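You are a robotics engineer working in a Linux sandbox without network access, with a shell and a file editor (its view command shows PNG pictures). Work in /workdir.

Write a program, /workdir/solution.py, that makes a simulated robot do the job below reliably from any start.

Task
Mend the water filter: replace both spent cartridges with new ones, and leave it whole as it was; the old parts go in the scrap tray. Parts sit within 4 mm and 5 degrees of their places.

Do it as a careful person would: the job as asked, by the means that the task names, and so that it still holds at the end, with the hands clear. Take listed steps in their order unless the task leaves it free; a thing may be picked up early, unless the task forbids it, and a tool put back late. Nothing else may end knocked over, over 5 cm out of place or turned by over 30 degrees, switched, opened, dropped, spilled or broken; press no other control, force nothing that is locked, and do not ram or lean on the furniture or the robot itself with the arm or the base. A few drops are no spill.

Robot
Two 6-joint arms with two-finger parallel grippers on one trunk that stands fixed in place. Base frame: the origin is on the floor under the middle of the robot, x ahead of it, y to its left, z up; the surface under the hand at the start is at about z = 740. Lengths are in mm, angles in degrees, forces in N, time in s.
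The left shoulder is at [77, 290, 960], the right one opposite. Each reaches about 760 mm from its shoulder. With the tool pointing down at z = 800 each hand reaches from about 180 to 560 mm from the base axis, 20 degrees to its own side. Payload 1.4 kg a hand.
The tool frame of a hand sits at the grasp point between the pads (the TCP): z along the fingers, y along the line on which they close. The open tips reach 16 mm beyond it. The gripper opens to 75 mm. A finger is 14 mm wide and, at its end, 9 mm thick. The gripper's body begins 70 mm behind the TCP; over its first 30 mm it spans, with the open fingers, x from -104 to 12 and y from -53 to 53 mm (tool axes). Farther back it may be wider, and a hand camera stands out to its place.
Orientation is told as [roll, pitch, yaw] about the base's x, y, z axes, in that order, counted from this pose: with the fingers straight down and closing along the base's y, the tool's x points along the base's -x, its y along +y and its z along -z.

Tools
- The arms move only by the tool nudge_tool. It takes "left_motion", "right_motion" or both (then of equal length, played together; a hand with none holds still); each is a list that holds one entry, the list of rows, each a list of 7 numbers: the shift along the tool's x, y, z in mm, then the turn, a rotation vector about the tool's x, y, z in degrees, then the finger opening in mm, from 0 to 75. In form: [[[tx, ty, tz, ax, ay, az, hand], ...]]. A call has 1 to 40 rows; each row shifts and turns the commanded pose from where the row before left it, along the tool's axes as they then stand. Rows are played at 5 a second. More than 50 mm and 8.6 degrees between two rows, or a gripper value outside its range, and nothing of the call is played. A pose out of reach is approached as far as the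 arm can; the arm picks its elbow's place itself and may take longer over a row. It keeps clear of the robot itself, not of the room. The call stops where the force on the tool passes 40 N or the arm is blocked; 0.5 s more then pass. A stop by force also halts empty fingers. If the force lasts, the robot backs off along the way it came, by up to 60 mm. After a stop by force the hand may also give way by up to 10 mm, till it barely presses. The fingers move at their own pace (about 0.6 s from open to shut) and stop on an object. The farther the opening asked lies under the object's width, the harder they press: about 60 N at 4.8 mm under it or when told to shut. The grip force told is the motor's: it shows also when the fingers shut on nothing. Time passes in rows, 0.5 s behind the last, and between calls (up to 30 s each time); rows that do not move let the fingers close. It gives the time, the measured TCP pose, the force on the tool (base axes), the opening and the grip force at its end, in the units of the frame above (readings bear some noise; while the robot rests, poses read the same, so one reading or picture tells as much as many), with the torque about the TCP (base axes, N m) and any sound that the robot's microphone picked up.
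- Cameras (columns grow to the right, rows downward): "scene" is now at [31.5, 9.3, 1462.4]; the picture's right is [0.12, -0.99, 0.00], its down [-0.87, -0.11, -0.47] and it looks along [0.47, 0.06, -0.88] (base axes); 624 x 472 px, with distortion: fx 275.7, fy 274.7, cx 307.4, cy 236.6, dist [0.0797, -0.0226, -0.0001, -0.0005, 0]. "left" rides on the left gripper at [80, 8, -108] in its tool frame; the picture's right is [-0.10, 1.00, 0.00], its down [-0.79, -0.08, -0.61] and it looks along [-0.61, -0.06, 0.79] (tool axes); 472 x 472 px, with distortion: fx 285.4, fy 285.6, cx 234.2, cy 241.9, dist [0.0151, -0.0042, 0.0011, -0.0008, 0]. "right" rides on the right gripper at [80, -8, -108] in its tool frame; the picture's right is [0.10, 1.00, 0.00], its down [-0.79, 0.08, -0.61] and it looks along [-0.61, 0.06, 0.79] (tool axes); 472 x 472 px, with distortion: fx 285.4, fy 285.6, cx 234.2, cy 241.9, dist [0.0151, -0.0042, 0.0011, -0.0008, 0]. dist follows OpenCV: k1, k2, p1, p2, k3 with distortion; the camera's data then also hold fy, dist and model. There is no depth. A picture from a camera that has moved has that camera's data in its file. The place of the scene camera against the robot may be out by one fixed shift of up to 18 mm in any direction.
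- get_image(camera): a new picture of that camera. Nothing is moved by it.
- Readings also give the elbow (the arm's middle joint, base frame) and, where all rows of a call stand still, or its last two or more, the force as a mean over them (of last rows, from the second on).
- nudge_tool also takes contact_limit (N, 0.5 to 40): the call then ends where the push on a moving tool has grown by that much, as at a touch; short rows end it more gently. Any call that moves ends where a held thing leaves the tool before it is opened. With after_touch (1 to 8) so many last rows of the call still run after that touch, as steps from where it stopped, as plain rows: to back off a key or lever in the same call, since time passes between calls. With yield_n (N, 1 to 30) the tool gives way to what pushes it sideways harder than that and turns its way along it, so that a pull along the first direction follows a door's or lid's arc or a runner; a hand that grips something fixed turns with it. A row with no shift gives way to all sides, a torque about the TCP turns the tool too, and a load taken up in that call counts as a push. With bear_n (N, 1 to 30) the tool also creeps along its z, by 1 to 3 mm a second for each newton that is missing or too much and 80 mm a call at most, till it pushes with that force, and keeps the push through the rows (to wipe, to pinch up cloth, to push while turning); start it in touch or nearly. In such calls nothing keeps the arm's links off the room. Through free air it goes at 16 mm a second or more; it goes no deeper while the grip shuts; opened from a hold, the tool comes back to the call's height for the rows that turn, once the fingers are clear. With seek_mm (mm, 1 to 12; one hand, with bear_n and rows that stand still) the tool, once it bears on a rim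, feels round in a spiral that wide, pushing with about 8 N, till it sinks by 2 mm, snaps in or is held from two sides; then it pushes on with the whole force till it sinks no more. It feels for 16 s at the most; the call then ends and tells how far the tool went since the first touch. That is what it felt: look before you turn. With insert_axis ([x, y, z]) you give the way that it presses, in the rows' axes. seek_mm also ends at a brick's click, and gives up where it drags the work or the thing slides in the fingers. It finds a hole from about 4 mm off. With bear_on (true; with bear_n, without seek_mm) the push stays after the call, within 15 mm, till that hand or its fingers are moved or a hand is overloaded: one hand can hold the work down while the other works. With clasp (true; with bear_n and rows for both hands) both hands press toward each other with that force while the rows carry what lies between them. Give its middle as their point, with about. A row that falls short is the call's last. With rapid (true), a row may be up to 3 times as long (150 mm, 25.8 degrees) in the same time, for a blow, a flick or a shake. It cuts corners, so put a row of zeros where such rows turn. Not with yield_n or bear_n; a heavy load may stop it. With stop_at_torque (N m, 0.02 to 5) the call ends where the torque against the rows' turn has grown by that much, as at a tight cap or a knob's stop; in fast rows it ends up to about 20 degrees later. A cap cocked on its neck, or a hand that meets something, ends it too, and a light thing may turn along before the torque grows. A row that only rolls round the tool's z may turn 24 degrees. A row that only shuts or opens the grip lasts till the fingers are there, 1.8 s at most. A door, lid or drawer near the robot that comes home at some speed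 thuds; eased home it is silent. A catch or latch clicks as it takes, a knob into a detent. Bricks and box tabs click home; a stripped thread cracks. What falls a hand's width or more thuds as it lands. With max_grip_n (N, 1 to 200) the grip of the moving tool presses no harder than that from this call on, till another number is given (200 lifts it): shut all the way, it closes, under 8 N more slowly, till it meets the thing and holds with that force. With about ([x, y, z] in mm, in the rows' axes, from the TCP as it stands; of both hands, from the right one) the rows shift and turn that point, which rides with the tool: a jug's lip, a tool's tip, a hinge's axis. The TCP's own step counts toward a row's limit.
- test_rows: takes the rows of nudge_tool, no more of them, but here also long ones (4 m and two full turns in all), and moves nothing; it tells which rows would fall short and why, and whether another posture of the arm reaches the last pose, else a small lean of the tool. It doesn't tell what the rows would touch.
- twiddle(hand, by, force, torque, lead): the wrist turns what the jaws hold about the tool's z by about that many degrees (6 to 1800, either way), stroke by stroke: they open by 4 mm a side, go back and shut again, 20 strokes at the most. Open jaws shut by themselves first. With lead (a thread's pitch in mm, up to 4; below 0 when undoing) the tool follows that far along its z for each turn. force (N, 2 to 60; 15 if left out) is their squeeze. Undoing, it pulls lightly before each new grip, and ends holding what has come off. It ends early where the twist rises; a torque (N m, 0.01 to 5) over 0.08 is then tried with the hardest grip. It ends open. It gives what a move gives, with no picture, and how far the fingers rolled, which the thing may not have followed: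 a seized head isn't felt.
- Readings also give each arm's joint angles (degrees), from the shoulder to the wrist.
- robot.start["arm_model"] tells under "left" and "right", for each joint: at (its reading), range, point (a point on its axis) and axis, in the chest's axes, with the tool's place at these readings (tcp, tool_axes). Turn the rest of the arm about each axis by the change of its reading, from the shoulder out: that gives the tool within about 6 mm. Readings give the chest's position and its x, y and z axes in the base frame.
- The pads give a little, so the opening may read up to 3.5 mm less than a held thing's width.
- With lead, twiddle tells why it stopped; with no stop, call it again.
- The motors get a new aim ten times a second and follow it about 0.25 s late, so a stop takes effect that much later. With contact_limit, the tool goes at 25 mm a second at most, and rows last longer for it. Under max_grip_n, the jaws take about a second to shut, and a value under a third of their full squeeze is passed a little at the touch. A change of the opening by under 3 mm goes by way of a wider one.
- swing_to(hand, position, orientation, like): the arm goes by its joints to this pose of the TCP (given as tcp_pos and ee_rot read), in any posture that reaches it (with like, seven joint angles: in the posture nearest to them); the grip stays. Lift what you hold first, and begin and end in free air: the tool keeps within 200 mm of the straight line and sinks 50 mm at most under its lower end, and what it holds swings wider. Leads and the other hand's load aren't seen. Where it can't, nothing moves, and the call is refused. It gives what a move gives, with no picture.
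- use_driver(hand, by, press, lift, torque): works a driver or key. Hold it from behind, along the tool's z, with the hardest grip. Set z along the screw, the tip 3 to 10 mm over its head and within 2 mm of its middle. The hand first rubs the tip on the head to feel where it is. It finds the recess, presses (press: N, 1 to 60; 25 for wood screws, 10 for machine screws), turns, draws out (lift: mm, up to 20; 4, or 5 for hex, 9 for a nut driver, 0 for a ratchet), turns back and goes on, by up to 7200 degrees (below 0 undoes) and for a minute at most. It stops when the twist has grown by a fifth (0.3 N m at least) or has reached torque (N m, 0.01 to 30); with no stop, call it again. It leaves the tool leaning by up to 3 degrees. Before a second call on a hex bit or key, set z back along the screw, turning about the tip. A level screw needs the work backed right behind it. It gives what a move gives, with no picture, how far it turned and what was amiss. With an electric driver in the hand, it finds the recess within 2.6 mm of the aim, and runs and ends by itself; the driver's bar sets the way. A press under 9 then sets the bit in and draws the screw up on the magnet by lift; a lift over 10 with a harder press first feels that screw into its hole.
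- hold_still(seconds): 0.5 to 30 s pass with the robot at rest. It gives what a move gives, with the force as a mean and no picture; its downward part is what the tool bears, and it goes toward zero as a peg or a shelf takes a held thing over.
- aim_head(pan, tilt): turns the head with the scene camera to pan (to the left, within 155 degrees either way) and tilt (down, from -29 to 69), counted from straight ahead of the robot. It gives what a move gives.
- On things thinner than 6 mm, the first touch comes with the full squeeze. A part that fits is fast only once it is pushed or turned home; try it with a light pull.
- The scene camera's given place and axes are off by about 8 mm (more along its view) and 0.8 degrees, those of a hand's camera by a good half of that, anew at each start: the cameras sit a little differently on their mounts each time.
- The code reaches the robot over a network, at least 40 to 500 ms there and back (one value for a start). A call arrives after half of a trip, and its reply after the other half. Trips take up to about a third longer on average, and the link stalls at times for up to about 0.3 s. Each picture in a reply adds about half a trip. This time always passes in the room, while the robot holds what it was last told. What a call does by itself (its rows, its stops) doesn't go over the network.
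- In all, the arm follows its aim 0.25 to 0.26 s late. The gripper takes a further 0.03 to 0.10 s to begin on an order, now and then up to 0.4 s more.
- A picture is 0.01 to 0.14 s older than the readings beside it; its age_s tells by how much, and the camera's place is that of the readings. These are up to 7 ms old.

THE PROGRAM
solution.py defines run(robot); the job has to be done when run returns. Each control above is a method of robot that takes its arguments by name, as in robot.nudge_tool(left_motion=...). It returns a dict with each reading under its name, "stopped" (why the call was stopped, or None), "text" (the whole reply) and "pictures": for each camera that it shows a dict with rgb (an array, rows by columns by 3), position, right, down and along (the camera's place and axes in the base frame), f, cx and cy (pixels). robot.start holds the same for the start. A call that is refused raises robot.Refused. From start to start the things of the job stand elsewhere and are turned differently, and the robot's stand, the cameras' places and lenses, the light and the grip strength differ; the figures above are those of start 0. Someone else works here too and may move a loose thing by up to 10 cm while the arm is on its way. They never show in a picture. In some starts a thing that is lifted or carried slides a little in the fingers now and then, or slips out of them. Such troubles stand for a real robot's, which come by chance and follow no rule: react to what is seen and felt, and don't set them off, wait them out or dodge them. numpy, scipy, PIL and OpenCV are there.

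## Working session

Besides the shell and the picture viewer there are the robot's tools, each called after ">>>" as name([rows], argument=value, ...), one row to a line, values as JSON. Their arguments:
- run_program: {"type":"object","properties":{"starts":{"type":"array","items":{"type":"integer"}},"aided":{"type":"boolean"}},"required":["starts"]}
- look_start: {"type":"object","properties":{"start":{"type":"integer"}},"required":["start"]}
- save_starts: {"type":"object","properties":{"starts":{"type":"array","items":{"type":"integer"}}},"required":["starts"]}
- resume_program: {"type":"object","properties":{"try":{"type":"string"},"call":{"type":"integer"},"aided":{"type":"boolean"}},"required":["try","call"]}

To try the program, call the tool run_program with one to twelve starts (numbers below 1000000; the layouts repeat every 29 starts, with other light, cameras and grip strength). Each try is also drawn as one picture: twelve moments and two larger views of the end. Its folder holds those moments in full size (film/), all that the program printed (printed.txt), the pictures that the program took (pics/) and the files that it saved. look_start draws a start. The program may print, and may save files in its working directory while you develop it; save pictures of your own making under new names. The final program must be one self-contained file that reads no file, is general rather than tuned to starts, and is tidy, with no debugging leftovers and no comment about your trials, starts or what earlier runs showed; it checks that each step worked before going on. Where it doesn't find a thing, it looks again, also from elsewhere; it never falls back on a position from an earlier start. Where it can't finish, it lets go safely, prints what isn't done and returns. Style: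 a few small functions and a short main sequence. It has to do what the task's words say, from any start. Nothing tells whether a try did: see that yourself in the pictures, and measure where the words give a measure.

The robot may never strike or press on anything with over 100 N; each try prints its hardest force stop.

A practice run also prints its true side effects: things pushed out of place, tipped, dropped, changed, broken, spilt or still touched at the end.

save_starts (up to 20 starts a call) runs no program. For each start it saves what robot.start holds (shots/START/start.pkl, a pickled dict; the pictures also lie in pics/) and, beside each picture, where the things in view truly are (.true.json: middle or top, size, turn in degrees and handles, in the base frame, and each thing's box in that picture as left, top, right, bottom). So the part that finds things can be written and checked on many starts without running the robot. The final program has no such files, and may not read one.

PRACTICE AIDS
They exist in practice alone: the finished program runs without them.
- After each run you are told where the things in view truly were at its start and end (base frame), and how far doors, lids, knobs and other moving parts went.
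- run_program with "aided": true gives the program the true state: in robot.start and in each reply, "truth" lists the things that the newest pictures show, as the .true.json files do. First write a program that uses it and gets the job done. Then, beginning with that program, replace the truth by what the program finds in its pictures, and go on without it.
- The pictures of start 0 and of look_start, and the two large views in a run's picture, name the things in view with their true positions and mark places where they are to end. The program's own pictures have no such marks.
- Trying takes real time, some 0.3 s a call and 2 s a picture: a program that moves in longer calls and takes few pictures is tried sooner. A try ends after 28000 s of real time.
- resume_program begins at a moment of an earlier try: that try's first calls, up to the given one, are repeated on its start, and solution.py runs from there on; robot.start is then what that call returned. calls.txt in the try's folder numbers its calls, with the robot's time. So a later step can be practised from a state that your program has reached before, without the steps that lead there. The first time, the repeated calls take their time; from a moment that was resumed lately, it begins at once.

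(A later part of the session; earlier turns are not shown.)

View /workdir/v/s311.png

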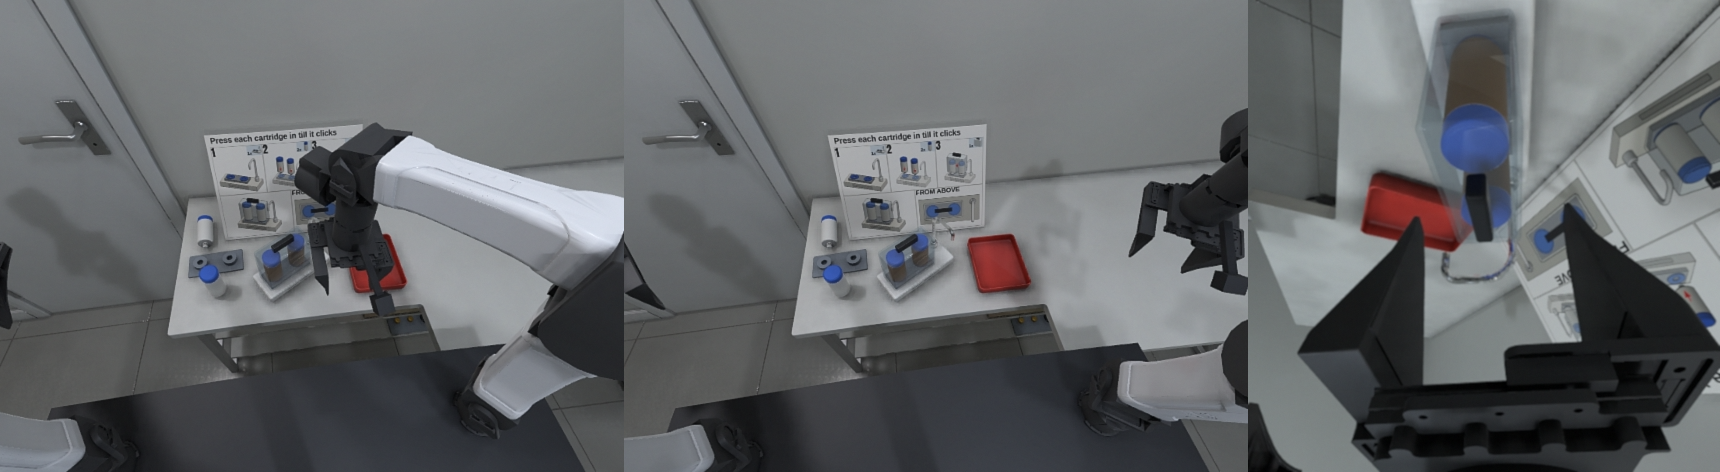

